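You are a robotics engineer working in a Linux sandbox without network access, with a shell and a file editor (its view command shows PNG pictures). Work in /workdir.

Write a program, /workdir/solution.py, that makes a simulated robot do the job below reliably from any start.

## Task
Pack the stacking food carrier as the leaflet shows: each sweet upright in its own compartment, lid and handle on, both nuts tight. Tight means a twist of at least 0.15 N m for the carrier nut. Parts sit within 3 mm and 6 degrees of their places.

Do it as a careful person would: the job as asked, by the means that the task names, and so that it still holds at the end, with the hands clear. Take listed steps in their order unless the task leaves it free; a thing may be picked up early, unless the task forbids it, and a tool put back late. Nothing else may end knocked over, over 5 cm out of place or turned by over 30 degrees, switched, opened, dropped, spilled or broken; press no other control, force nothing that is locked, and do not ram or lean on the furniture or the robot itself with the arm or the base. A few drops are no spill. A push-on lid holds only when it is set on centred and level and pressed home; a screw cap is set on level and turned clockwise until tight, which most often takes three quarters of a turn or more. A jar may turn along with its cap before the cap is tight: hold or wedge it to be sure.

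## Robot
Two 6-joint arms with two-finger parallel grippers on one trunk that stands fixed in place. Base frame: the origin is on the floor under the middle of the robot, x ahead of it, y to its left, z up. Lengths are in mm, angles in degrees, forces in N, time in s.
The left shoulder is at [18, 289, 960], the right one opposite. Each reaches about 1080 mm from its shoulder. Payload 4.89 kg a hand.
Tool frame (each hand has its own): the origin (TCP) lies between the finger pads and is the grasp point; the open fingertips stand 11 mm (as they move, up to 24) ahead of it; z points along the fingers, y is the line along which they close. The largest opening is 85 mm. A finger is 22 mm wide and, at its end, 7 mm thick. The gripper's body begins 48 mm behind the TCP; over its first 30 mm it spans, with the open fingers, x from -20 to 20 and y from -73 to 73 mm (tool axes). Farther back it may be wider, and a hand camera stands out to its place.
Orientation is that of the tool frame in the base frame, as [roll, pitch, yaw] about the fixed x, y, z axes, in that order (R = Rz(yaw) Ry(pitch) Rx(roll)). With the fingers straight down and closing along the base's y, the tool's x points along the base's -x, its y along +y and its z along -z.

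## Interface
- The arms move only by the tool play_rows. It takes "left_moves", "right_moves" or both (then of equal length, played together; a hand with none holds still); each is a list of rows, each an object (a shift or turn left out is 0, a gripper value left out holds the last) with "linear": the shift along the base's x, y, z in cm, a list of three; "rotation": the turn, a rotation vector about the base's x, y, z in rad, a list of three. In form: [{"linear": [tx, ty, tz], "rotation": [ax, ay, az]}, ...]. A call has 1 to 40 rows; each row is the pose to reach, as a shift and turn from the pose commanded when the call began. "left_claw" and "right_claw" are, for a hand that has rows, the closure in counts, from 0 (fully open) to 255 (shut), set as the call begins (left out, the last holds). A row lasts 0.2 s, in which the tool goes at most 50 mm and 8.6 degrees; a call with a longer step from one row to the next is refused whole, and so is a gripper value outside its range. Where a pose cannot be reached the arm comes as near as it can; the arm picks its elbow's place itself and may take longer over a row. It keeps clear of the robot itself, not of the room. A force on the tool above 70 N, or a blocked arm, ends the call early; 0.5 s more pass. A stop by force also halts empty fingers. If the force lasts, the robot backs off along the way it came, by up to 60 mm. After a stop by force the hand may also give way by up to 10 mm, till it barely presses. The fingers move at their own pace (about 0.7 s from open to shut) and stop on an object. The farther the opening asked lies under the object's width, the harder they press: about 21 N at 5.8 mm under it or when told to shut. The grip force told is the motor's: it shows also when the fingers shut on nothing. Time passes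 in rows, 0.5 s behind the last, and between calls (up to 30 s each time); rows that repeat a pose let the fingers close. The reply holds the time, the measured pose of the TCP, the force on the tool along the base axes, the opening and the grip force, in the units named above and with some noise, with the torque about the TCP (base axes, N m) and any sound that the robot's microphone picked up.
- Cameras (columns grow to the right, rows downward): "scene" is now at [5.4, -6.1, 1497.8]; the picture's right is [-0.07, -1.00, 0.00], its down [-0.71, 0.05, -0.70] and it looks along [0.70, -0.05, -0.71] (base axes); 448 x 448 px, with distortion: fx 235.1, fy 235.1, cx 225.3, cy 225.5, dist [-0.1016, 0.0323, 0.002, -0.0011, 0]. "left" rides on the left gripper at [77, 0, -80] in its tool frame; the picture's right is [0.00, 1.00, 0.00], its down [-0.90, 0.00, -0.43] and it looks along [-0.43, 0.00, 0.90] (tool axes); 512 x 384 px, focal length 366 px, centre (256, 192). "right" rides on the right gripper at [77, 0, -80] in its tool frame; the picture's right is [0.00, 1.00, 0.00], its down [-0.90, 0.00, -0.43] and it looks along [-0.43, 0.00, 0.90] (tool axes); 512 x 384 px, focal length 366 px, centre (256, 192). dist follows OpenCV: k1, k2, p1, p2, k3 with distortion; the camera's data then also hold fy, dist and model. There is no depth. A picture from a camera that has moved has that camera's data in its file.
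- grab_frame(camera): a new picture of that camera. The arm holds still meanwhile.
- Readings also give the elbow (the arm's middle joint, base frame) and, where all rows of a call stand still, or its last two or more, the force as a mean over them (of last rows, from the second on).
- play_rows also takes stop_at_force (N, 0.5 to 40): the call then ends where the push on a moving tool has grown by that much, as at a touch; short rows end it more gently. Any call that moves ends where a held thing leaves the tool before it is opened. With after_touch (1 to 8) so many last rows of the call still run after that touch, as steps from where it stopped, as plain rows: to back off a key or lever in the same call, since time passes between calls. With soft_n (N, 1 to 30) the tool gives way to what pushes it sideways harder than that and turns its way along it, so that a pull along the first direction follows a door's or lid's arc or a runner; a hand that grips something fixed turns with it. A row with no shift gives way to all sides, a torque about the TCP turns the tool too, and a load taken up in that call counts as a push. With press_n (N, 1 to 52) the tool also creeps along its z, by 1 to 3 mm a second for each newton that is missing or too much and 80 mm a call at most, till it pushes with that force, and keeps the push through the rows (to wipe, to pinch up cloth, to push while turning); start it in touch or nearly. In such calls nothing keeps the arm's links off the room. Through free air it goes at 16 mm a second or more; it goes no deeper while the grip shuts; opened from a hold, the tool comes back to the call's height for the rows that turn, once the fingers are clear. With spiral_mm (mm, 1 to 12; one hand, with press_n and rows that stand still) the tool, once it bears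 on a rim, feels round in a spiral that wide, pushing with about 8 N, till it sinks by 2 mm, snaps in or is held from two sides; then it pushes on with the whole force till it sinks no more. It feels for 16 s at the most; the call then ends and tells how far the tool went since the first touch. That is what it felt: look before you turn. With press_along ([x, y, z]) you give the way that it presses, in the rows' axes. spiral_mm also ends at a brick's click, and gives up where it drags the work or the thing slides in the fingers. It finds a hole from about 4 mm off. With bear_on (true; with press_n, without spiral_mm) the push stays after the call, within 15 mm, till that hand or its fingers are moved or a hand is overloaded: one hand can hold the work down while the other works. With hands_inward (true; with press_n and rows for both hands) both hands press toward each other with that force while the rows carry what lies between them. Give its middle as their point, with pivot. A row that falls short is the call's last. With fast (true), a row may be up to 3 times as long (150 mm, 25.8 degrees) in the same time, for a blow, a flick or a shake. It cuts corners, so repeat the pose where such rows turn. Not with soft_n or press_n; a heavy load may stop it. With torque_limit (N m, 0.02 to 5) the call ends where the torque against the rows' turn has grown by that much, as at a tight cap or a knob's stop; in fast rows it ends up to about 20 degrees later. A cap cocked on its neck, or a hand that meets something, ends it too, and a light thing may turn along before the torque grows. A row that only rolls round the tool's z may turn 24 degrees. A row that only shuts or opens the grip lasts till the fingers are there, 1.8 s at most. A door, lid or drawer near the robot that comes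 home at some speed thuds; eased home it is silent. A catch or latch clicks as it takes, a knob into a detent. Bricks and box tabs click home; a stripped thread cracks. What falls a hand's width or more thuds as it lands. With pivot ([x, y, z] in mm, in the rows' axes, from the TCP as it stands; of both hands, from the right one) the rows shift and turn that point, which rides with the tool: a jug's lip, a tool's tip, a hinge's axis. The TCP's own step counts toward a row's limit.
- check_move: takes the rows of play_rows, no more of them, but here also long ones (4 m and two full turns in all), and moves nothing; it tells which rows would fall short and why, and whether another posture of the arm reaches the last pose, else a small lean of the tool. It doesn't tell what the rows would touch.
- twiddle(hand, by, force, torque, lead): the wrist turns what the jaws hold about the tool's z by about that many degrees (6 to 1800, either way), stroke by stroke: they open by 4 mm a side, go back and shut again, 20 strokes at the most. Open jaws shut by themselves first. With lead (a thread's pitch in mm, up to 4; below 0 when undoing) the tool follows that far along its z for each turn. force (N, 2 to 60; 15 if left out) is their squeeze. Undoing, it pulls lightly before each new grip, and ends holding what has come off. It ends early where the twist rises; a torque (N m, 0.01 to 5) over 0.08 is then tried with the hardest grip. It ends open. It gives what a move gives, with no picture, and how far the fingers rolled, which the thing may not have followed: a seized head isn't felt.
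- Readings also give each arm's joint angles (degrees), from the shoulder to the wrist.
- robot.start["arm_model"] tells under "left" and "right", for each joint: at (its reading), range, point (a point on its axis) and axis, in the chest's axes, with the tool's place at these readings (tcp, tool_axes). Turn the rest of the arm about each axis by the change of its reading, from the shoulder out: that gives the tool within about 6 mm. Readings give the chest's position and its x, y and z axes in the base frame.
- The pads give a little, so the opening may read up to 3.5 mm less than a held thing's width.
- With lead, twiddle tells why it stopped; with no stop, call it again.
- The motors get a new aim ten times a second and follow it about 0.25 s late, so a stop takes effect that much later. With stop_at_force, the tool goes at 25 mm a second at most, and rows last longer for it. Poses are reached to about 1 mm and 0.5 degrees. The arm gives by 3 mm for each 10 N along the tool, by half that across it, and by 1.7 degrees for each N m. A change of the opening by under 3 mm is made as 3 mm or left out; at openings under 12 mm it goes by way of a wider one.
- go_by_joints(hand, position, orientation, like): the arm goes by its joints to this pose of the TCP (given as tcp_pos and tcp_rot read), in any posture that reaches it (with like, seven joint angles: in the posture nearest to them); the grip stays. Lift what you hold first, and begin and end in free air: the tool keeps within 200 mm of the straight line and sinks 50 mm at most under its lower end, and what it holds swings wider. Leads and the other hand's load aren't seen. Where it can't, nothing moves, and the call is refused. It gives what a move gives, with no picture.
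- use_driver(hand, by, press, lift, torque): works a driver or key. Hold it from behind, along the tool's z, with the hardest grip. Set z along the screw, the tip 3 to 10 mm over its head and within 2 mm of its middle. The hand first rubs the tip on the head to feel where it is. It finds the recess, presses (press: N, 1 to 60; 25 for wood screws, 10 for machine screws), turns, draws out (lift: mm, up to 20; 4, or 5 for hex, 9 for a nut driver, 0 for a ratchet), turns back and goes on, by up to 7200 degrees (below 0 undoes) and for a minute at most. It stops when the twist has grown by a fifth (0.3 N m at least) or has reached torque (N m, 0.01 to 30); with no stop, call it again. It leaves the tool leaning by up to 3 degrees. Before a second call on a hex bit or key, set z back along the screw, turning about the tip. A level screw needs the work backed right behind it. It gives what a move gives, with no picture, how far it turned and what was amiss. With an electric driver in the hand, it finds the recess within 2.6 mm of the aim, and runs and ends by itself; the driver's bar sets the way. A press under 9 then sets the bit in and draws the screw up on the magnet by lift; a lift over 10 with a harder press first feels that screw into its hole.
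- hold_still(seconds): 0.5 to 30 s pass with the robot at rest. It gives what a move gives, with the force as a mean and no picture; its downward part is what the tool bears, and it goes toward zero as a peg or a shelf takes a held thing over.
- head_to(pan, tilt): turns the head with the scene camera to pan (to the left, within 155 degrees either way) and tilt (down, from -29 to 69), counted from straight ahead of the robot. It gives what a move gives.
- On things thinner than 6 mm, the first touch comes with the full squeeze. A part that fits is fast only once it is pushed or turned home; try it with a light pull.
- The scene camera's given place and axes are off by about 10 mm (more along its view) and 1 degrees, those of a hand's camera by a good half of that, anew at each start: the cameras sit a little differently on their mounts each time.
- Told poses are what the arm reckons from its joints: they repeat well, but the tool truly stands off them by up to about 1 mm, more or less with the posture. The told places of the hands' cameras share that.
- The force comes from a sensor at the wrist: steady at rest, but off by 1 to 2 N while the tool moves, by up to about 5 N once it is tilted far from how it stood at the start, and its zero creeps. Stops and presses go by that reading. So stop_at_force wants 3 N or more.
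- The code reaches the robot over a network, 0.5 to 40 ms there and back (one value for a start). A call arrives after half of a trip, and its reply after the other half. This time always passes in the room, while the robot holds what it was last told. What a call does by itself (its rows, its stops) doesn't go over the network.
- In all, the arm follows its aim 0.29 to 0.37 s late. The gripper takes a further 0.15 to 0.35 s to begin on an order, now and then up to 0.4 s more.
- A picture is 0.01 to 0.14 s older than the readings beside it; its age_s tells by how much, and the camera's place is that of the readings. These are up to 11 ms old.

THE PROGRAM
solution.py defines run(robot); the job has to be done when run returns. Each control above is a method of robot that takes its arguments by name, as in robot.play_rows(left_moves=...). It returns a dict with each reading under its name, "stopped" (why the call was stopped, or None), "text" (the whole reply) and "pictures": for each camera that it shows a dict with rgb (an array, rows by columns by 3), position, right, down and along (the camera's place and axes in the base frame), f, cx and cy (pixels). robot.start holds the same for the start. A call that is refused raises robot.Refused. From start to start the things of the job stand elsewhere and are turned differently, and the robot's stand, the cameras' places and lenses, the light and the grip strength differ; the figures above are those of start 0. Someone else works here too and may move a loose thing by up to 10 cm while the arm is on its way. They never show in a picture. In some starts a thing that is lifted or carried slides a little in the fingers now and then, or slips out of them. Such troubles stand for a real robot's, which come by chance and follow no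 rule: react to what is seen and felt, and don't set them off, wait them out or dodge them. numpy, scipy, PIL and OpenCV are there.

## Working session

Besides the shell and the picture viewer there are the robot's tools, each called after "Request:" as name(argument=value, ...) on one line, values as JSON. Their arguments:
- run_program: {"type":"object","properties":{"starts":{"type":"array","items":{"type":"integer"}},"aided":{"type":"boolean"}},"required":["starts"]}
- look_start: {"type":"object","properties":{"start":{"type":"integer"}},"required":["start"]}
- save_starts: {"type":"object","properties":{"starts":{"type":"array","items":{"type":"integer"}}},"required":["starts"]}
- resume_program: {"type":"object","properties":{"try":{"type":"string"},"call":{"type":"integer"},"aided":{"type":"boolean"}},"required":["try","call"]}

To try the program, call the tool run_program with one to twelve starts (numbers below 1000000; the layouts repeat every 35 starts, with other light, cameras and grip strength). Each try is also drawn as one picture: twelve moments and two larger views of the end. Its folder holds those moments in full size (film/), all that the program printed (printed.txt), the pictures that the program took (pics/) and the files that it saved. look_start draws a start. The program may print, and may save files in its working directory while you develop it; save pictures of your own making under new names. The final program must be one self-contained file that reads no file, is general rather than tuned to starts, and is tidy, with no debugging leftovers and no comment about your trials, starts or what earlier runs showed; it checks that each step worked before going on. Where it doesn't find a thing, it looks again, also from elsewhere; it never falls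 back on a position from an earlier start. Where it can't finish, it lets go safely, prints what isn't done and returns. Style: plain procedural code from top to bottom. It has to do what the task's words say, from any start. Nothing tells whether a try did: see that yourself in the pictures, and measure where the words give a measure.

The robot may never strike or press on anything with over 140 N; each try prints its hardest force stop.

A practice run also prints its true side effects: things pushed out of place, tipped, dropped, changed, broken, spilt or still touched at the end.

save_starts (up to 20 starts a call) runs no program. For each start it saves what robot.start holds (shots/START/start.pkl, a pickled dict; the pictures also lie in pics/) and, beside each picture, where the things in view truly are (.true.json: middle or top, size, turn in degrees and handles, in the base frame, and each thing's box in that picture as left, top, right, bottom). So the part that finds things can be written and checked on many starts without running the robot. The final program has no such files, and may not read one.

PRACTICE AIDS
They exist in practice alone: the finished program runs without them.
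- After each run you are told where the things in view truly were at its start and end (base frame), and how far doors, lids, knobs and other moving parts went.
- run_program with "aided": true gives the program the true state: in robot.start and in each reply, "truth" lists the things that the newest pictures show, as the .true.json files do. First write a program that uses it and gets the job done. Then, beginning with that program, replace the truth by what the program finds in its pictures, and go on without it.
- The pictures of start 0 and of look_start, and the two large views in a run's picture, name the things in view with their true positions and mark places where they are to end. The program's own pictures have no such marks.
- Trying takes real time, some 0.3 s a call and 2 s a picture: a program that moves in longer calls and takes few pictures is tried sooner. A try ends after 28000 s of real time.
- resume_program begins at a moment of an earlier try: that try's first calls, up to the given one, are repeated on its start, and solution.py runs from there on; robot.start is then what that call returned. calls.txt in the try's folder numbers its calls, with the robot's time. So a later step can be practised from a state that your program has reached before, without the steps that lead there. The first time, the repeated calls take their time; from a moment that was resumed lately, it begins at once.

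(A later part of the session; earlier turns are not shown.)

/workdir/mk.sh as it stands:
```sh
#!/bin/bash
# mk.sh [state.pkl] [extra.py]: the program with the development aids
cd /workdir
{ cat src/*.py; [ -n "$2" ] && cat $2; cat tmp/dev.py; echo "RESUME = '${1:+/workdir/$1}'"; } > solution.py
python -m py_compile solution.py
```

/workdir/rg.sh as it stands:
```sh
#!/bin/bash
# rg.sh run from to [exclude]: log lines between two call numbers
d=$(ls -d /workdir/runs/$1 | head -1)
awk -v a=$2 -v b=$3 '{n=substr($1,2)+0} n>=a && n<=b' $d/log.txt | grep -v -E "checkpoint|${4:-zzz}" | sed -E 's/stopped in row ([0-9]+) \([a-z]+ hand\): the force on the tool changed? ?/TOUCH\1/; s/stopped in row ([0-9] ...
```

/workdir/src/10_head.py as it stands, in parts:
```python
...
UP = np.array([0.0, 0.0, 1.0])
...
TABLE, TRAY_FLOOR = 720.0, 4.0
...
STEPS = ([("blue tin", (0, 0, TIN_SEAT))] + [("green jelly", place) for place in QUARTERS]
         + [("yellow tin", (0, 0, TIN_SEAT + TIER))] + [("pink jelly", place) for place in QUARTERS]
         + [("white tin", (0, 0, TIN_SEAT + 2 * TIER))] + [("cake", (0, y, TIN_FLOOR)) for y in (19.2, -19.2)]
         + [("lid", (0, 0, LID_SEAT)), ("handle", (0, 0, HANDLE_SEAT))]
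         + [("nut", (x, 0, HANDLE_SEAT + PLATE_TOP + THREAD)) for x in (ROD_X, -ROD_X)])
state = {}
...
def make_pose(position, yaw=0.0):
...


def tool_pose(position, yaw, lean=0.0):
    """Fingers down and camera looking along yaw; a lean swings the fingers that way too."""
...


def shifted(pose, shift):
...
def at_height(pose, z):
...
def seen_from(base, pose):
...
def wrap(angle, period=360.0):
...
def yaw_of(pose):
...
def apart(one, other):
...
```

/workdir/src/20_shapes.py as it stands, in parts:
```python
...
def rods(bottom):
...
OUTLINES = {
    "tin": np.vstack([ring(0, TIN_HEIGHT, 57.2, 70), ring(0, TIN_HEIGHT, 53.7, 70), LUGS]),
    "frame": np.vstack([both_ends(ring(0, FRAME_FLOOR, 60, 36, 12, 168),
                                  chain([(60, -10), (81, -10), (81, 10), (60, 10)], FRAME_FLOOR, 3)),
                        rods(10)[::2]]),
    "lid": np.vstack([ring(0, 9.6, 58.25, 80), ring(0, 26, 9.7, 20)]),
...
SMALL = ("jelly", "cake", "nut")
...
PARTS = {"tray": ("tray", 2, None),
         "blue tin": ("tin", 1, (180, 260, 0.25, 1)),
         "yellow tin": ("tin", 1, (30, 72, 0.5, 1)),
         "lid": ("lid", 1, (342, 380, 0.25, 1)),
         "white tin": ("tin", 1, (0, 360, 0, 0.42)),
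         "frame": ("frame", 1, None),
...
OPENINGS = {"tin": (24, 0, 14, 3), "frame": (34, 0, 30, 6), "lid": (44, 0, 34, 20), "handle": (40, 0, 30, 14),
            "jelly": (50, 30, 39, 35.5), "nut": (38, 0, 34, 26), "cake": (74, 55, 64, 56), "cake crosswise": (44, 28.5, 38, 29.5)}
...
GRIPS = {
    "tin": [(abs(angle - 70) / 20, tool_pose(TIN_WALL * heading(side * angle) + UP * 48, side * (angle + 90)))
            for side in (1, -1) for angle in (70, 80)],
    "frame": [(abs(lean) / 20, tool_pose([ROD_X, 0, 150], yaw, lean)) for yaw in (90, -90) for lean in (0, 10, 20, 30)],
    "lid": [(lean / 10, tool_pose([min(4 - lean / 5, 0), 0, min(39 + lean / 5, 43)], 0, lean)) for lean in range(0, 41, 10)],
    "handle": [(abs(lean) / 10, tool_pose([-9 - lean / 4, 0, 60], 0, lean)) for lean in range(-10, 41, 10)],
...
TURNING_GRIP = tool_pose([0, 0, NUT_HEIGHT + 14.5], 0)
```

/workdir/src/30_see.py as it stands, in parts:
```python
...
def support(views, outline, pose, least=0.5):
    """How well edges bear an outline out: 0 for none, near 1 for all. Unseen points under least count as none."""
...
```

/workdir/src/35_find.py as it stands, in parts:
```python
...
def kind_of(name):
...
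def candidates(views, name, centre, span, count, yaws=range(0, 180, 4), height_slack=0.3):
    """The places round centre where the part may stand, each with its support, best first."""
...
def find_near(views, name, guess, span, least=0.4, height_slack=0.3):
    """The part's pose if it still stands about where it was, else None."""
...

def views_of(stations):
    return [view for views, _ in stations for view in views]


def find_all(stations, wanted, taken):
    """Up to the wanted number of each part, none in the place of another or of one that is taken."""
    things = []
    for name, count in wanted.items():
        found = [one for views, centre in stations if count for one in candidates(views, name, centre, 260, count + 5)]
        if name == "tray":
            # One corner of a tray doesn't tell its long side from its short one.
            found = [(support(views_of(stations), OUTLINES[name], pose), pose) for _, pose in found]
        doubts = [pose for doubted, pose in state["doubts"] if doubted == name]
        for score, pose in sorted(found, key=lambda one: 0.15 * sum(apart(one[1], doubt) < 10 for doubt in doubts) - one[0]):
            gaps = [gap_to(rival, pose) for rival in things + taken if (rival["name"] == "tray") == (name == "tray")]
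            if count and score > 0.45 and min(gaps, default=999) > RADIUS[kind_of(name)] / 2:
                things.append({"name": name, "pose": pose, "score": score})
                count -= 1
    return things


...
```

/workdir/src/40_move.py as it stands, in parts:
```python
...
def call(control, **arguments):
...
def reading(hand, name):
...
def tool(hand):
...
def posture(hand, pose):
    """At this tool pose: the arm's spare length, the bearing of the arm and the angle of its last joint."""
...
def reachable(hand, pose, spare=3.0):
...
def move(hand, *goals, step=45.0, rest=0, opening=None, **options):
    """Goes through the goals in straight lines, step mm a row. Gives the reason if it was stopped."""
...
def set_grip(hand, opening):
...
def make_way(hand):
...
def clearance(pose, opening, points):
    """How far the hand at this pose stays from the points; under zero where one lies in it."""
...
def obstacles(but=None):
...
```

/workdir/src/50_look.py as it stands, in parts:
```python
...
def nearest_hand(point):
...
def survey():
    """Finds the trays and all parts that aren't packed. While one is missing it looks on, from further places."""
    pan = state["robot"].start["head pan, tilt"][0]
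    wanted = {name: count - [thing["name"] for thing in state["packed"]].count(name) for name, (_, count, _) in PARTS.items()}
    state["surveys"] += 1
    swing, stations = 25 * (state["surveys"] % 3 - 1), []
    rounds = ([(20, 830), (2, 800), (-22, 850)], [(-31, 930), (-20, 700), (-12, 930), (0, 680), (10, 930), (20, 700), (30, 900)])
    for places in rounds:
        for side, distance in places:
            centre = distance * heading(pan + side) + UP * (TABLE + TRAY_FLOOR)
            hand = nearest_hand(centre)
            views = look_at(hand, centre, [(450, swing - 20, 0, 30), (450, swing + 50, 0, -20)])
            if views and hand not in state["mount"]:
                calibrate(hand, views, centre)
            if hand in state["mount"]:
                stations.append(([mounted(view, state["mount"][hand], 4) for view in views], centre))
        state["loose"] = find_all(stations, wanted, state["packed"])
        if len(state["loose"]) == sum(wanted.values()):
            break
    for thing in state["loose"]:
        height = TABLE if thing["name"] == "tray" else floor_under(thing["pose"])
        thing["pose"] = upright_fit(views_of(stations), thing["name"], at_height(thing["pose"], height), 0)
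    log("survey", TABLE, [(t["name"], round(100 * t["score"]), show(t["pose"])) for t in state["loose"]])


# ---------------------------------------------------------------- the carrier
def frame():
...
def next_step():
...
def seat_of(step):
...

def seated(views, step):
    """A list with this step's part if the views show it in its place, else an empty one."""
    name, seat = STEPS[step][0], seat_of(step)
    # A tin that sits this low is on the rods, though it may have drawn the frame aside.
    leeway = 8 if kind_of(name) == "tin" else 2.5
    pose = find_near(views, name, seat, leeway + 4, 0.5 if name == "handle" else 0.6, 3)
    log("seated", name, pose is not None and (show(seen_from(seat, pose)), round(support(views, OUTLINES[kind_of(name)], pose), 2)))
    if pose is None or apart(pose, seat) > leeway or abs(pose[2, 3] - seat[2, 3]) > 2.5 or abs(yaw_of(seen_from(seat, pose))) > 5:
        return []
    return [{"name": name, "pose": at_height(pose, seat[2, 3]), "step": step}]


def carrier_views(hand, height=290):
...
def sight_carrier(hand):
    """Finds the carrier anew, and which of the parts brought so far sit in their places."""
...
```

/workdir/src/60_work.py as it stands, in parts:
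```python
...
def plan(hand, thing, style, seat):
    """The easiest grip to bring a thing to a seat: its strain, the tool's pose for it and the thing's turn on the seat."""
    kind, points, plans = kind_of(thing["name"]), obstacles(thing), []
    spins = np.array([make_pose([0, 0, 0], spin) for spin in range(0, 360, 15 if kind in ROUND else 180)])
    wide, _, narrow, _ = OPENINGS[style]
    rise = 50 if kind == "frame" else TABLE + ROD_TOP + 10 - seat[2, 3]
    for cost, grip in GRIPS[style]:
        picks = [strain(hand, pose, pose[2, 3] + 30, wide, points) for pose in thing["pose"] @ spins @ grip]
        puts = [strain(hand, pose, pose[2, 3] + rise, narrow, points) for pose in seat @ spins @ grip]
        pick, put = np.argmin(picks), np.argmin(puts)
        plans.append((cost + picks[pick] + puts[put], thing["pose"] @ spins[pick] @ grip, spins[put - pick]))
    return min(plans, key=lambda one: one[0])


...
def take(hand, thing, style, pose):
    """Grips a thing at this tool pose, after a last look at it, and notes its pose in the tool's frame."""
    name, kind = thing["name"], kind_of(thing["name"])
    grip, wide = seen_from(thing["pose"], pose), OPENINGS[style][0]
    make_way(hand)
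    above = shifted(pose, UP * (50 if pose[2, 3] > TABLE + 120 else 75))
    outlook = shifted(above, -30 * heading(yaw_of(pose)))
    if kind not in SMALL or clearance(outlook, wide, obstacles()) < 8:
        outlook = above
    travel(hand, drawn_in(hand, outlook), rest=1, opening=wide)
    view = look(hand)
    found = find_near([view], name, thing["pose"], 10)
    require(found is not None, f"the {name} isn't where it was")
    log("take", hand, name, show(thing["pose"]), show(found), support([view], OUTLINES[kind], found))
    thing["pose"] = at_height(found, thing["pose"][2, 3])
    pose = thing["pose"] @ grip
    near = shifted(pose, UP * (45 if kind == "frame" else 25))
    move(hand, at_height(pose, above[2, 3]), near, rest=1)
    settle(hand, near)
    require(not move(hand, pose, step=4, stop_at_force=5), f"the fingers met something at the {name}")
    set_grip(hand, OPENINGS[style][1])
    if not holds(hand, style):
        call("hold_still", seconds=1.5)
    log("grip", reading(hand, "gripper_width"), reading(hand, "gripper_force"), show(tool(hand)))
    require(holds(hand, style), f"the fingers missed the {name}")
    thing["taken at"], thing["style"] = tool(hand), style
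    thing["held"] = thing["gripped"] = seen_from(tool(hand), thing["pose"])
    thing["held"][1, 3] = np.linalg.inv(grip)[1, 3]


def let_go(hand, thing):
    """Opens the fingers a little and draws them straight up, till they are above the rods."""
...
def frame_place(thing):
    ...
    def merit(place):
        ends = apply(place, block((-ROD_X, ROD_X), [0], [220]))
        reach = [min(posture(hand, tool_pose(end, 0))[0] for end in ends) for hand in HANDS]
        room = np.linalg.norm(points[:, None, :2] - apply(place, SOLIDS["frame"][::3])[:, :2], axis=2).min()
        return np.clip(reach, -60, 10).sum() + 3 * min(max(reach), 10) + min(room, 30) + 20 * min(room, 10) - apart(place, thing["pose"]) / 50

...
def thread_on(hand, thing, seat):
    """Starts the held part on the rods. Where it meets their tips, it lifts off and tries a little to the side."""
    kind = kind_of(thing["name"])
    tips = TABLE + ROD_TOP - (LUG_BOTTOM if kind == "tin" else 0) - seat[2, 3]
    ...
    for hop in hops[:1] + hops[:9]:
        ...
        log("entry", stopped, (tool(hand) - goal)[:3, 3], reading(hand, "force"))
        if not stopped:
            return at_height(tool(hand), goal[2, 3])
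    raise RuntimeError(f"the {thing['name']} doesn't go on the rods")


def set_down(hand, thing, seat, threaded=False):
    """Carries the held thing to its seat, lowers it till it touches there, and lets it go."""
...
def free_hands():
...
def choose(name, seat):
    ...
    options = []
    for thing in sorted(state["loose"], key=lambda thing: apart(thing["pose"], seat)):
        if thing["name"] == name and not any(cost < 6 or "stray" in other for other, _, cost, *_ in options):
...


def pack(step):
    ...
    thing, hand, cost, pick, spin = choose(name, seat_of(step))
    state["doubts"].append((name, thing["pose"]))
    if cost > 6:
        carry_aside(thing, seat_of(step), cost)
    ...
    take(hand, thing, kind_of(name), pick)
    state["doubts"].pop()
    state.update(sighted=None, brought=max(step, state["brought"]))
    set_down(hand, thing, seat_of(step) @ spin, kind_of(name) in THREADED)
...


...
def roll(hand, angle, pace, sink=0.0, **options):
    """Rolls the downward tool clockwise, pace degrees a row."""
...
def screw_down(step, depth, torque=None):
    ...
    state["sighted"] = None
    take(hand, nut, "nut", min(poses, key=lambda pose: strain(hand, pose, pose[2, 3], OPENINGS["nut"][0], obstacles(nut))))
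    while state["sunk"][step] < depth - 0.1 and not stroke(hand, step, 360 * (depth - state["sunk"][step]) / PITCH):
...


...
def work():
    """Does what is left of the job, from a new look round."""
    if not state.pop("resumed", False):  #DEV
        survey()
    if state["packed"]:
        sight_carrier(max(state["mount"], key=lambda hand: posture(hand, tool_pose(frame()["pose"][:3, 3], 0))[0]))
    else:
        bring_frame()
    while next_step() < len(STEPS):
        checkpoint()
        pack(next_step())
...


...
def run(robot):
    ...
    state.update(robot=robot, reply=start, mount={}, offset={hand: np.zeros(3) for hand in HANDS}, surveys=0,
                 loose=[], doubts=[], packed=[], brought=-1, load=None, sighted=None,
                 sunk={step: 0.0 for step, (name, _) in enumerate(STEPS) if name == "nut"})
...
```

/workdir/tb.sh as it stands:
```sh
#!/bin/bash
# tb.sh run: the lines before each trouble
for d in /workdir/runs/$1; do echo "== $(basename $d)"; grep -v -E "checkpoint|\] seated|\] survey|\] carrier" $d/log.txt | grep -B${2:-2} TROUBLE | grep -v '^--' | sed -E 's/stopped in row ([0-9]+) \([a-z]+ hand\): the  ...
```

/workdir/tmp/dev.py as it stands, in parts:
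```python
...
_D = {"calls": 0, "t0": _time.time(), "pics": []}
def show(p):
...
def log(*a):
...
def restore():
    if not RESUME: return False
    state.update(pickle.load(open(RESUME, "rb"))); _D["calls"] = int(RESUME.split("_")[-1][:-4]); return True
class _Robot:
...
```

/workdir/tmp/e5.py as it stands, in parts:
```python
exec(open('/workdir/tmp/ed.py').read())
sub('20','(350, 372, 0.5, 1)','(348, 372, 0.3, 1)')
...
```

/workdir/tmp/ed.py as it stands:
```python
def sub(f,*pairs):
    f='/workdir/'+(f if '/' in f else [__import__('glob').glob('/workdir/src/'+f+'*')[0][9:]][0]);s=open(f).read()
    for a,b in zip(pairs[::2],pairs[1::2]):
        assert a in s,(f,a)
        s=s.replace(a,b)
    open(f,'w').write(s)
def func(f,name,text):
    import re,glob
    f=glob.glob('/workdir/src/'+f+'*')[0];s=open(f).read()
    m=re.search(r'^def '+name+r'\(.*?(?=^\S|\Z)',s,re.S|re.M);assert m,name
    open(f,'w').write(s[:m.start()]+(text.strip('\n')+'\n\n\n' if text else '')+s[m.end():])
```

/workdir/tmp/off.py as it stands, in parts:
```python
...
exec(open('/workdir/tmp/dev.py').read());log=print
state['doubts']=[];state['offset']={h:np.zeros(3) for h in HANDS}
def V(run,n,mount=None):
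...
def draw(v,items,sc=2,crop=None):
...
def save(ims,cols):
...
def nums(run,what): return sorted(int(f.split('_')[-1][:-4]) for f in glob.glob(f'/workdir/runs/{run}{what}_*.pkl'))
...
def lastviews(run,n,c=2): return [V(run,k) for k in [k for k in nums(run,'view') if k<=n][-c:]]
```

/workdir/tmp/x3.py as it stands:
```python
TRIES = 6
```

```bash
cd /workdir; ./tb.sh '026_start*' 2; for d in runs/026*; do echo "$(basename $d) $(grep -h '\] visit' $d/log.txt | awk '{printf "%s:%s%s ",$4,substr($5,1,1),$9}') E$(grep -c 'entry stop' $d/log.txt) A$(grep -c 'grip [23][0-9].[0-9] [0-7]\.' $d/log.txt) $(grep -h SOUND $d/log.txt | cut -c1-80)"; done; grep -h -A2 "\] aside" runs/026*/log.txt | grep "\] grip" | cut -c1-30 | tr '\n' ' '
```

```text
== 026_start30
== 026_start31
[198 472] take right pink jelly (709.4 -313.4 724 y88) (710.8 -313.4 724 y88) 0.76
[202 479] grip 29.9 0 (713.6 -313.5 760.6 y-1.9 t10.2)
[202 479] TROUBLE the fingers missed the pink jelly
[249 595] down None [0.16 -0.08 5.94] [-0.1 -0.1 0.1]
[250 597] seat TOUCH8[0.26 -0.08 -0.16] [-0.2 -0.3 1. ]
[256 609] TROUBLE the pink jelly or a part beside it isn't in its place
[308 739] plan pink jelly right 3.69 (725.2 -139 757 y88 t10) -135.00
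[310 748] TROUBLE the pink jelly isn't where it was
[479 1112] take right nut (815.7 -497.1 720 y88) (817 -497.4 720 y88) 0.98
[484 1125] grip 28.1 42.9 (816.7 -497.5 750.6 y-2.1 t0.1)
[484 1125] TROUBLE the fingers missed the nut
[508 1172] take right nut (815.9 -498.5 720 y88) (816.9 -498.8 720 y88) 0.98
[512 1184] grip 28.1 42.8 (817 -498.7 750.1 y-1.9 t0.3)
[512 1184] TROUBLE the fingers missed the nut
[536 1231] take right nut (815.6 -499.7 720 y88) (816.8 -500.3 720 y88) 0.98
[541 1244] grip 28.1 42.8 (817.2 -500.5 750.4 y-2.2 t0.2)
[541 1244] TROUBLE the fingers missed the nut
== 026_start32
== 026_start33
[189 447] take right pink jelly (711.6 -263.6 724 y88) (711.2 -263.2 724 y88) 0.89
[193 454] grip 30.5 0.1 (708.6 -264.5 760.7 y-2.2 t9.8)
[193 454] TROUBLE the fingers missed the pink jelly
== 026_start34
== 026_start36
== 026_start37
== 026_start39
[85 206] take right green jelly (727.4 -93.8 724 y88) (726.9 -93.3 724 y88) 0.93
[89 214] grip 30.4 0 (724.4 -96.8 760.7 y57.7 t9.8)
[89 214] TROUBLE the fingers missed the green jelly
== 026_start40
[86 206] take right green jelly (690.3 -191 724 y88) (690.6 -191.2 724 y88) 0.90
[90 214] grip 29.9 0 (694.1 -194.9 761.1 y-47.1 t10.1)
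[90 214] TROUBLE the fingers missed the green jelly
[382 897] seat TOUCH4[0.3 0.2 4.9] [-0.2 -0.7 1. ]
[383 897] in hand [0.28 -0.05 0.07] [0.24 -0.87 -0.14] 0.52 [0.77 -0.26 -2.96] [0.45 -2.5 -0. ] 0.60
[383 897] TROUBLE the handle didn't come down on its place
== 026_start41
== 026_start54
== 026_start57
[182 432] take right pink jelly (811 -146.4 724 y88) (810.7 -146 724 y88) 0.70
[187 440] grip 30.3 0.1 (811.5 -141.1 760 y73.1 t10)
[187 440] TROUBLE the fingers missed the pink jelly
[260 613] down None [0.25 -0.58 5.68] [0.2 -0.7 0.3]
[261 615] seat TOUCH10[0.35 -1.18 -0.02] [0.1 0.2 2.7]
[267 626] TROUBLE the pink jelly or a part beside it isn't in its place
[318 754] plan pink jelly right 4.76 (776.4 -45 757 y73 t20) -120.00
[325 777] TROUBLE the pink jelly isn't where it was
[365 872] down None [0.68 -0.03 5.91] [0.5 -0.1 0.1]
[366 874] seat TOUCH10[0.68 0.37 -0.29] [0.9 0.3 0.9]
[372 885] TROUBLE the pink jelly or a part beside it isn't in its place
026_start30 15:Ny161.6 16:Ty161.7 15:Fy161.2 16:Ty159.0 15:Ty159.0  E0 A0 
026_start31  E0 A1 
026_start32 15:Ny127.2 16:Ty127.1 15:Fy126.9 16:Ty126.7 15:Ty126.6  E0 A0 
026_start33 15:Ny112.7 16:Ty112.2 15:Fy112.3 16:Ty112.2 15:Ty112.2  E1 A1 
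026_start34 15:Ny28.3 16:Ty27.8 15:Fy27.7 16:Ty0.9 15:Ty0.7  E0 A0 
026_start36 15:Ny40.6 16:Ty40.9 15:Fy40.8 16:Ty40.8 15:Ty40.5  E0 A1 
026_start37 15:Ny11.0 16:Ty10.5 15:Fy10.3 16:Ty9.5 15:Ty9.4  E0 A0 
026_start39 15:Ny57.7 16:Ty53.4 15:Fy53.3 16:Ty35.7 15:Ty35.3  E0 A1 
026_start40 15:Ny71.6 16:Ty71.3 15:Ty71.2 16:Ty45.9  E0 A1 
026_start41 15:Ny91.7 16:Ty92.0 15:Fy92.0 16:Ty90.6 15:Ty90.4  E1 A1 
026_start54 15:Ny75.3 16:Ty74.4 15:Fy74.5 16:Ty68.6 15:Ty68.6  E0 A0 
026_start57 15:Ny118.5 16:Ty118.5 15:Ty118.5 16:Ty116.9  E0 A2 
[302 699] grip 27.9 2.5 (905.7 [294 683] grip 28.9 2.3 (856.7 [469 1104] grip 28.5 2.6 (908. 
```

```bash
cd /workdir && grep -h "seated pink" runs/026_start{31,57}/log.txt | sed -E 's/np.float64//; s/ seated pink jelly//; s/ y-?0.0 t0.0//' | tr -d "'()" | tr '\n' ';' | cut -c1-1800; cat > tmp/h9.py <<'E'
exec(open('/workdir/tmp/off.py').read())
ims=[]
for run,n in (('026_start31/',256),('026_start57/',267),('026_start57/',372)):
    state.update(pickle.load(open(f"runs/{run}state_{min(k for k in nums(run,'state') if k>=n)}.pkl",'rb')))
    vs=lastviews(run,n)
    it=[(OUTLINES['jelly'],seat_of(s)) for s in range(6,10)]
    for v in vs: ims.append(draw(v,it,2,480))
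save(ims,3)
E
python tmp/h9.py
```

```text
[196 466] 0.5 0.3 1.0, 0.86;[224 534] 0.5 0.5 1.0, 0.87;[240 571] 0.5 0.3 1.1, 0.85;[240 571] 1.0 -0.4 1.2, 0.86;[256 609] 0.5 0.4 0.8, 0.84;[256 609] 1.1 -0.4 1.1, 0.84;[256 609] 0.8 -0.9 3.0, 0.72;[308 739] 0.6 0.6 -0.0, 0.85;[308 739] 1.2 -0.4 -0.2, 0.81;[308 739] 0.3 -0.6 1.6, 0.75;[332 801] 0.5 0.4 1.1, 0.86;[332 801] 1.0 -0.4 1.2, 0.84;[332 801] 0.7 -0.5 2.4, 0.74;[350 840] 0.5 0.4 1.1, 0.85;[350 840] 1.0 -0.4 1.1, 0.83;[350 840] 0.6 -0.5 2.3, 0.75;[350 840] 0.8 1.2 1.9, 0.71;[355 855] 0.5 0.5 0.5, 0.85;[355 855] 1.2 -0.4 0.4, 0.84;[355 855] 0.8 -0.8 2.4, 0.66;[355 855] 0.6 0.7 0.7, 0.64;[232 550] 0.0 0.3 0.5, 0.86;[249 587] -0.0 0.2 0.8, 0.84;[249 587] -0.2 -0.3 1.3, 0.73;[267 626] 0.2 0.3 0.5, 0.82;[267 626] False;[267 626] -0.8 0.5 -0.4, 0.8;[318 754] -0.1 0.3 -0.5, 0.82;[318 754] 0.2 -0.8 -0.1, 0.8;[318 754] -0.9 0.2 -0.7, 0.84;[323 770] 0.0 0.3 0.4, 0.83;[323 770] 0.0 -0.3 1.1, 0.68;[323 770] -1.0 0.4 -0.6, 0.85;[348 832] 0.1 0.3 -0.4, 0.82;[348 832] 0.2 -0.8 0.1, 0.81;[348 832] -0.8 0.3 -0.5, 0.85;[353 848] 0.1 0.3 0.4, 0.85;[353 848] -0.0 -0.4 0.9, 0.72;[353 848] -1.0 0.4 -0.2, 0.86;[372 885] 0.0 0.2 0.8, 0.85;[372 885] -0.0 -0.3 1.5, 0.65;[372 885] -1.3 0.7 -1.2, 0.79;[372 885] False;[423 1011] 0.1 0.3 0.2, 0.84;[423 1011] 0.0 -0.6 0.2, 0.8;[423 1011] -0.9 0.4 -0.2, 0.84;[423 1011] 0.2 -0.5 1.5, 0.69;
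```

View /workdir/tmp/a.png

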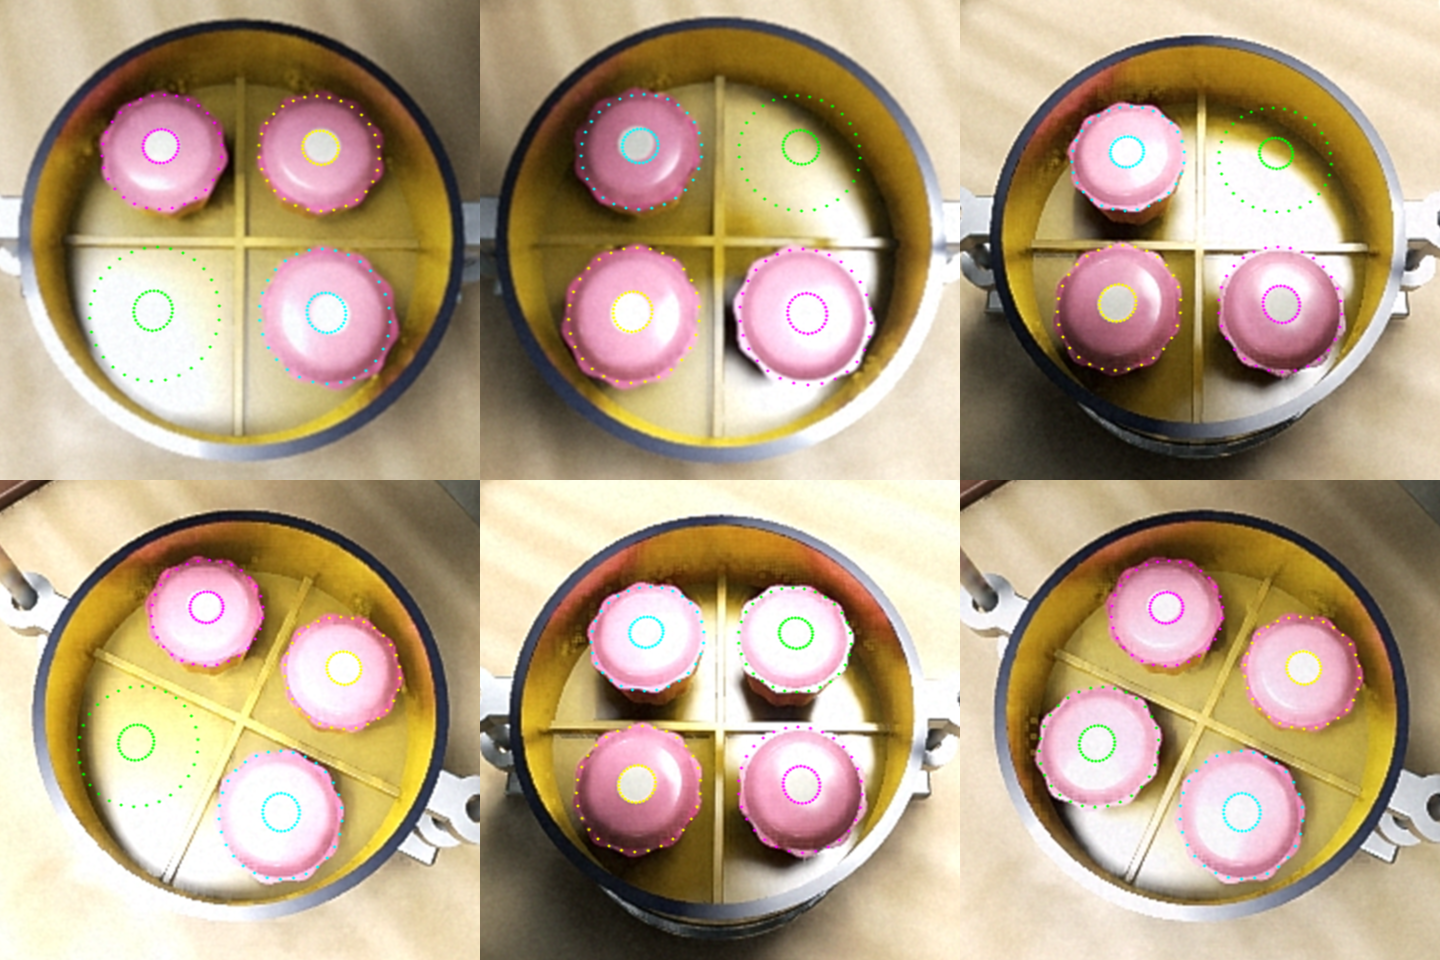

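```bash
cd /workdir && cat > tmp/h10.py <<'E'
exec(open('/workdir/tmp/off.py').read())
R=collections.defaultdict(list)
for d in sorted(glob.glob('runs/02[46]_*')):
    run=d[5:]+'/'
    for n in nums(run,'state')[1:]:
        s=pickle.load(open(f'{d}/state_{n}.pkl','rb'))
        if not s['sighted'] or n not in nums(run,'view'): continue
        state.update(s);step=next_step();vs=lastviews(run,n)
        for k,tag in ((step-1,'full'),(step,'empty')):
            if k<0 or k>=len(STEPS): continue
            name,seat=STEPS[k][0],seat_of(k)
            c=candidates(vs,name,seat[:3,3],6.5,2,yaw_of(seat)+np.arange(-6,7,2),3)
            R[kind_of(name),tag].append((c[0][0],apart(c[0][1],seat),abs((c[0][1]-seat)[2,3])) if c else (0,0,0))
for k,a in sorted(R.items()):
    a=np.array(a)
    if k[1]=='full': print(k,len(a),np.sort(a[:,0])[:4],np.sort(a[:,1])[-4:],np.sort(a[:,2])[-4:])
    else: print(k,len(a),a[np.argsort(-a[:,0])[:3]].ravel())
E
time OMP_NUM_THREADS=1 python tmp/h10.py
```

```text
('cake', 'empty') 50 [0.41 5.95 0.61 0.31 8.85 0.17 0.27 8.4  0.23]
('cake', 'full') 50 [0.79 0.84 0.85 0.85] [1.63 1.73 1.82 2.35] [0.77 0.77 0.88 0.94]
('handle', 'empty') 24 [0.07 9.77 0.18 0.   0.   0.   0.   0.   0.  ]
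('handle', 'full') 24 [0.65 0.67 0.69 0.69] [1.07 1.31 1.38 1.56] [0.43 0.44 0.51 0.67]
('jelly', 'empty') 179 [0 0 0 0 0 0 0 0 0]
('jelly', 'full') 198 [0.69 0.71 0.72 0.73] [1.64 1.65 1.76 2.  ] [1.86 1.92 2.35 2.4 ]
('lid', 'empty') 23 [0.37 5.75 0.02 0.36 6.51 0.73 0.36 5.47 1.12]
('lid', 'full') 24 [0.94 0.94 0.94 0.95] [0.84 0.95 1.26 1.32] [0.43 0.49 0.55 0.6 ]
('nut', 'empty') 49 [0.2  3.24 0.7  0.   0.   0.   0.   0.   0.  ]
('nut', 'full') 132 [0.77 0.77 0.78 0.78] [0.69 0.78 0.85 1.54] [1.38 1.43 1.43 2.44]
('tin', 'empty') 48 [0.17 4.67 0.85 0.16 0.34 0.17 0.16 8.55 0.07]
('tin', 'full') 51 [0.77 0.79 0.8  0.81] [1.01 1.02 1.03 1.13] [0.27 0.29 0.34 0.35]
real	0m45.704s
user	0m44.822s
sys	0m0.509s
```

```bash
cd /workdir && cat > tmp/e.py <<'E'
exec(open('/workdir/tmp/ed.py').read())
func('50','seated','''
def seated(views, step):
    """A list with this step's part if the views show it in its place, else an empty one."""
    name, seat = STEPS[step][0], seat_of(step)
    # A tin at the right height is on the rods, though it may have drawn the frame aside.
    aside, above = (8, 2.5) if kind_of(name) == "tin" else (2.5, 4.5) if kind_of(name) in SMALL else (2.5, 2.5)
    pose = find_near(views, name, seat, aside + 4, 0.42, 2)
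    log("seated", name, pose is not None and (show(seen_from(seat, pose)), round(support(views, OUTLINES[kind_of(name)], pose), 2)))
    if pose is None or apart(pose, seat) > aside or abs((pose - seat)[2, 3]) > above or abs(yaw_of(seen_from(seat, pose))) > 5:
        return []
    return [{"name": name, "pose": at_height(pose, seat[2, 3]), "step": step}]
''')
sub('50','''    wanted = {name: count - [thing["name"] for thing in state["packed"]].count(name) for name, (_, count, _) in PARTS.items()}
''','''    strays = [thing for thing in state["loose"] if "stray" in thing]
    known = [thing["name"] for thing in state["packed"] + strays]
    wanted = {name: max(count - known.count(name), 0) for name, (_, count, _) in PARTS.items()}
''','''    log("survey", TABLE, [(t["name"], round(100 * t["score"]), show(t["pose"])) for t in state["loose"]])
''','''    log("survey", TABLE, [(t["name"], round(100 * t["score"]), show(t["pose"])) for t in state["loose"]])
    state["loose"] += strays
''')
sub('35','''[pose for doubted, pose in state["doubts"] if doubted == name]''','''[thing["pose"] for thing, _ in state["misses"] if thing["name"] == name]''')
func('60','strain','''
def strain(hand, pose, rise, openings, points):
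    """How awkward it is to come down by rise to this tool pose: 0 at best, over 10 for too much."""
    if not (reachable(hand, pose) and reachable(hand, shifted(pose, UP * rise))):
        return 999.0
    gap, twist = min(clearance(pose, opening, points) for opening in openings), abs(posture(hand, pose)[2])
    misses = sum(apart(pose, tried) < 15 and abs(wrap(yaw_of(pose) - yaw_of(tried), 180)) < 25 for _, tried in state["misses"])
    return 10 * np.exp(-gap / 3) + twist / 400 + max(twist - 100, 0) / 40 + 3 * misses
''')
sub('60','''    wide, _, narrow, _ = OPENINGS[style]''','''    wide, _, narrow, width = OPENINGS[style]''',
'strain(hand, pose, pose[2, 3] + 30, wide, points)','strain(hand, pose, 30, (wide, width), points)',
'strain(hand, pose, pose[2, 3] + rise, narrow, points)','strain(hand, pose, rise, [narrow], points)',
'strain(hand, pose, pose[2, 3], OPENINGS["nut"][0], obstacles(nut))','strain(hand, pose, 0, OPENINGS["nut"][:1], obstacles(nut))',
'''    state["doubts"].append((name, thing["pose"]))
''','','''    state["doubts"].pop()
''','','doubts=[]','misses=[]',
'''    make_way(hand)
    above =''','''    state["misses"].append((thing, pose))
    make_way(hand)
    above =''','''    thing["taken at"], thing["style"]''','''    state["misses"].pop()
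    thing["taken at"], thing["style"]''',
'''    """Grips a thing at this tool pose, after a last look at it, and notes its pose in the tool's frame."""''',
'''    """Grips a thing at this tool pose, after a last look at it. A try that fails stays among the misses."""''',
'key=lambda thing: apart(thing["pose"], seat)):','key=lambda thing: (thing.get("score", 1) < 0.6, apart(thing["pose"], seat))):',
'''    if not stopped:
        stopped = move(hand, shifted(goal, -UP * (0.5 if kind == "cake" else 5)), step=1, stop_at_force=3)
''','''    if not stopped:
        stopped = move(hand, shifted(goal, -UP * (0.5 if kind == "cake" else 5)), step=1, stop_at_force=3)
    if threaded and (tool(hand) - goal)[2, 3] > 2:
        # It may only have rubbed on the rods.
        stopped = move(hand, goal, step=2, stop_at_force=6)
''',
'''    if not state.pop("resumed", False):  #DEV
        survey()
    if state["packed"]:
        sight_carrier(max(state["mount"], key=lambda hand: posture(hand, tool_pose(frame()["pose"][:3, 3], 0))[0]))
    else:
''','''    if state["packed"]:
        sight_carrier(max(state["mount"], key=lambda hand: posture(hand, tool_pose(frame()["pose"][:3, 3], 0))[0]))
    if not state.pop("resumed", False):  #DEV
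        survey()
    if not state["packed"]:
''')
E
python tmp/e.py; sed -i "s/state\['doubts'\]=\[\]/state['misses']=[]/" tmp/off.py; ./mk.sh "" tmp/x3.py; grep -n "doubts" src/*; ./rg.sh 026_start57 290 320 "seated|carrier" | cut -c1-400 ; W=900 ./rg.sh 026_start57 290 320 "seated|carrier" | grep -o "'pink[^)]*)"
```

```text
src/35_find.py:44:        doubts = [thing["pose"] for thing, _ in state["misses"] if thing["name"] == name]
src/35_find.py:45:        for score, pose in sorted(found, key=lambda one: 0.15 * sum(apart(one[1], doubt) < 10 for doubt in doubts) - one[0]):
[314 714] survey 720.00 [('tray', 84, '(885.6 343.3 720 y87.7)'), ('tray', 80, '(847.4 -244.6 720 y89.2)'), ('lid', 95, '(960.3 406.5 724 y88)'), ('white tin', 89, '(955.
[318 754] plan pink jelly right 4.76 (776.4 -45 757 y73 t20) -120.00
'pink jelly', 88, '(806.6 -411.9 720 y88)
'pink jelly', 88, '(777.8 -40.2 720 y88)
```

```bash
cd /workdir && cat > tmp/e.py <<'E'
exec(open('/workdir/tmp/ed.py').read())
sub('35','''        doubts = [thing["pose"] for thing, _ in state["misses"] if thing["name"] == name]
''','','0.15 * sum(apart(one[1], doubt) < 10 for doubt in doubts) - one[0]','0.15 * doubt(name, one[1]) - one[0]',
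'''def views_of(''','''def doubt(name, pose):
    """How often a try to take this part from about this place has failed."""
    return sum(thing["name"] == name and apart(thing["pose"], pose) < 10 for thing, _ in state["misses"])


def views_of(''')
sub('60','(thing.get("score", 1) < 0.6, apart(thing["pose"], seat))','(doubt(name, thing["pose"]), apart(thing["pose"], seat))')
E
python tmp/e.py; sed -i 's/state.update(pickle.load(open(RESUME, "rb")));/state.update({k: v for k, v in pickle.load(open(RESUME, "rb")).items() if k != "reply"});/' tmp/dev.py; ls runs/026_start30/state_* | head -30 | sed 's#.*/##' | tr '\n' ' '; cat > tmp/x5.py <<'E'
TRIES = 1
def work():
    state.pop("resumed")
    rng = np.random.default_rng(1)
    for rnd in range(2):
        for thing in [t for t in state["loose"] if kind_of(t["name"]) in SMALL or t["name"] in ("handle", "lid")]:
            hand, kind = nearest_hand(thing["pose"][:3, 3]), kind_of(thing["name"])
            cost, pick, spin = plan(hand, thing, kind, thing["pose"])
            if kind == "jelly":
                g = GRIPS["jelly"]; GRIPS["jelly"] = g[3:6]; cost, pick, spin = plan(hand, thing, kind, thing["pose"]); GRIPS["jelly"] = g
            if cost > 20: continue
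            try: take(hand, thing, kind, pick)
            except RuntimeError as e:
                free_hands(); continue
            h = rng.uniform(30, 110)
            move(hand, shifted(tool(hand), UP * h))
            move(hand, shifted(tool(hand), UP * (190 - h)), step=30, opening=OPENINGS[kind][2], rest=6)
            snd = "heard" in state["reply"]["text"]
            out = state["robot"].grab_frame(camera=hand)
            t = min([t for t in out["truth"] if thing["name"].split()[0] in t["name"]], key=lambda t: np.hypot(*(t["centre"][:2] - thing["pose"][:2, 3])), default=None)
            print(_D["calls"], thing["name"], int(h), snd, t and ((t["centre"] - thing["pose"][:3, 3]).round(), t.get("tilt", 0)))
        if rnd == 0: survey()
E
./mk.sh runs/026_start30/state_33.pkl tmp/x5.py
```

```text
state_101.pkl state_118.pkl state_137.pkl state_154.pkl state_178.pkl state_201.pkl state_219.pkl state_237.pkl state_254.pkl state_278.pkl state_302.pkl state_320.pkl state_341.pkl state_36.pkl state_364.pkl state_381.pkl state_399.pkl state_441.pkl state_483.pkl state_501.pkl state_514.pkl state_80.pkl 
```

```bash
cd /workdir && ./mk.sh runs/026_start30/state_80.pkl tmp/x5.py
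```

```text
(no output)
```

Request:
resume_program(try="026_start30", call=80, aided=true)

```text
start 30: the program ran to its end; ended at 604 s after 238 calls; force stops 0; side effects: none; picture: runs/027_start30/film.png
truly, at the start (base frame, mm): carrier frame middle [793.0, 24.0, 803.0], turned -19.0 degrees; blue carrier tin middle [798.0, 219.0, 746.0], turned -40.0 degrees; yellow carrier tin middle [786.0, 351.0, 746.0], turned -40.0 degrees; white carrier tin middle [941.0, 233.0, 746.0], turned -40.0 degrees; carrier lid middle [929.0, 364.0, 738.0], turned -85.0 degrees; carrier handle middle [941.0, -273.0, 751.0], turned 95.0 degrees; green jelly mould middle [748.0, -175.0, 738.0], turned -94.0 degrees; green jelly mould middle [873.0, -374.0, 738.0], turned -92.0 degrees; green jelly mould middle [714.0, -318.0, 738.0], turned 91.0 degrees; green jelly mould middle [741.0, -382.0, 738.0], turned -159.0 degrees; pink jelly mould middle [816.0, -181.0, 738.0], turned -94.0 degrees; pink jelly mould middle [811.0, -246.0, 738.0], turned -94.0 degrees; pink jelly mould middle [772.0, -303.0, 738.0], turned -108.0 degrees; pink jelly mould middle [964.0, -408.0, 738.0], turned 10.0 degrees; layer cake middle [892.0, -201.0, 737.0], turned -94.0 degrees; layer cake middle [885.0, -292.0, 737.0], turned -94.0 degrees
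truly, at the end (base frame, mm): carrier frame middle [778.0, 6.0, 803.0], turned -18.0 degrees; blue carrier tin middle [777.0, 6.0, 750.0], turned -18.0 degrees; yellow carrier tin middle [786.0, 351.0, 746.0], turned -40.0 degrees; white carrier tin middle [941.0, 233.0, 746.0], turned -40.0 degrees; carrier lid middle [929.0, 363.0, 738.0], turned -83.0 degrees; carrier handle middle [941.0, -273.0, 751.0], turned 95.0 degrees; green jelly mould middle [749.0, -175.0, 738.0], turned -90.0 degrees; green jelly mould middle [874.0, -374.0, 738.0], turned -94.0 degrees; green jelly mould middle [712.0, -318.0, 738.0], turned 99.0 degrees; green jelly mould middle [742.0, -382.0, 738.0], turned -157.0 degrees; pink jelly mould middle [818.0, -184.0, 738.0], turned -94.0 degrees; pink jelly mould middle [809.0, -247.0, 738.0], turned -95.0 degrees; pink jelly mould middle [771.0, -302.0, 738.0], turned -102.0 degrees; pink jelly mould middle [965.0, -408.0, 738.0], turned 19.0 degrees; layer cake middle [889.0, -200.0, 737.0], turned -95.0 degrees; layer cake middle [883.0, -297.0, 737.0], turned -85.0 degrees
89 lid 70 False (array([ 0., -2., 14.]), 0)
99 green jelly 106 True (array([-1., -0., 14.]), 0)
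108 green jelly 41 False (array([ 0.,  0., 14.]), 0)
116 green jelly 105 True (array([ 0., -0., 14.]), 0)
125 green jelly 54 False (array([-2., -1., 14.]), 0)
133 pink jelly 63 False (array([-0., -2., 14.]), 0)
142 pink jelly 96 True (array([-1., -1., 14.]), 0)
151 pink jelly 62 False (array([-0., -0., 14.]), 0)
159 pink jelly 73 True (array([-2., -1., 14.]), 0)
169 nut 32 False None
178 nut 90 True None
186 cake 73 True (array([-1., -1., 13.]), 0)
194 cake 56 False (array([-2., -0., 13.]), 0)
217 lid 93 True (array([-2.,  1., 14.]), 0)
226 green jelly 54 False (array([ 0., -1., 14.]), 0)
235 green jelly 66 False (array([-2.,  0., 14.]), 0)
243 green jelly 40 False (array([-1., -1., 14.]), 0)
251 green jelly 62 False (array([ 0., -2., 14.]), 0)
260 pink jelly 46 False (array([ 2., -3., 14.]), 0)
269 pink jelly 50 False (array([ 0., -1., 14.]), 0)
277 pink jelly 90 False (array([-1., -0., 14.]), 0)
285 pink jelly 52 False (array([-2., -1., 14.]), 0)
293 nut 68 False None
301 nut 108 True None
309 cake 106 True (array([-3.,  0., 13.]), 0)
317 cake 87 False (array([-2., -6., 13.]), 0)
The carrier is packed and both nuts are tight.
sim 604 real 593 calls 318
```

```bash
cd /workdir && cat > tmp/e.py <<'E'
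exec(open('/workdir/tmp/ed.py').read())
sub('60','[:, :2], axis=2).min()','[:, :2], axis=2).min(initial=99)')
E
python tmp/e.py; cat > tmp/x6.py <<'E'
TRIES = 8
_tighten = tighten
def tighten():
    _tighten()
    for step in state["sunk"]:
        place = seat_of(step)[:3, 3] + UP * 80
        hand = max(state["mount"], key=lambda hand: min(posture(hand, tool_pose(place, 0))[0], 20) + 10 * (hand == state["sighted"]))
        if state["sighted"] != hand: sight_carrier(hand)
        nut = next(thing for thing in state["packed"] if thing["step"] == step)
        poses = [nut["pose"] @ make_pose([0, 0, 0], spin) @ TURNING_GRIP for spin in range(0, 360, 15)]
        take(hand, nut, "nut", min(poses, key=lambda pose: strain(hand, pose, 0, [38], obstacles(nut))))
        def yaw():
            T = state["robot"].grab_frame(camera=hand)["truth"]
            n = min([t for t in T if "nut" in t["name"]], key=lambda t: np.hypot(*(t["centre"][:2] - tool(hand)[:2, 3])), default=None)
            f = [t["yaw"] for t in T if "frame" in t["name"]]
            return n and (n["yaw"], f and f[0], n["centre"][2])
        a = yaw(); call("hold_still", seconds=0.5); t0 = reading(hand, "wrist_torque")[2]; ts = [t0]
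        for k in range(14):
            roll(hand, 0.5, 1); ts.append(reading(hand, "wrist_torque")[2])
            if abs(ts[-1]) > 0.155: break
        b = yaw()
        set_grip(hand, 34); call("hold_still", seconds=0.5)
        log("PROBE", step, a, b, np.array(ts), "zero", reading(hand, "wrist_torque")[2])
        let_go(hand, nut); state["sighted"] = None
E
./mk.sh "" tmp/x6.py; rm -rf runs/0[01]*/pics runs/02[0-3]*/pics
```

```text
(no output)
```

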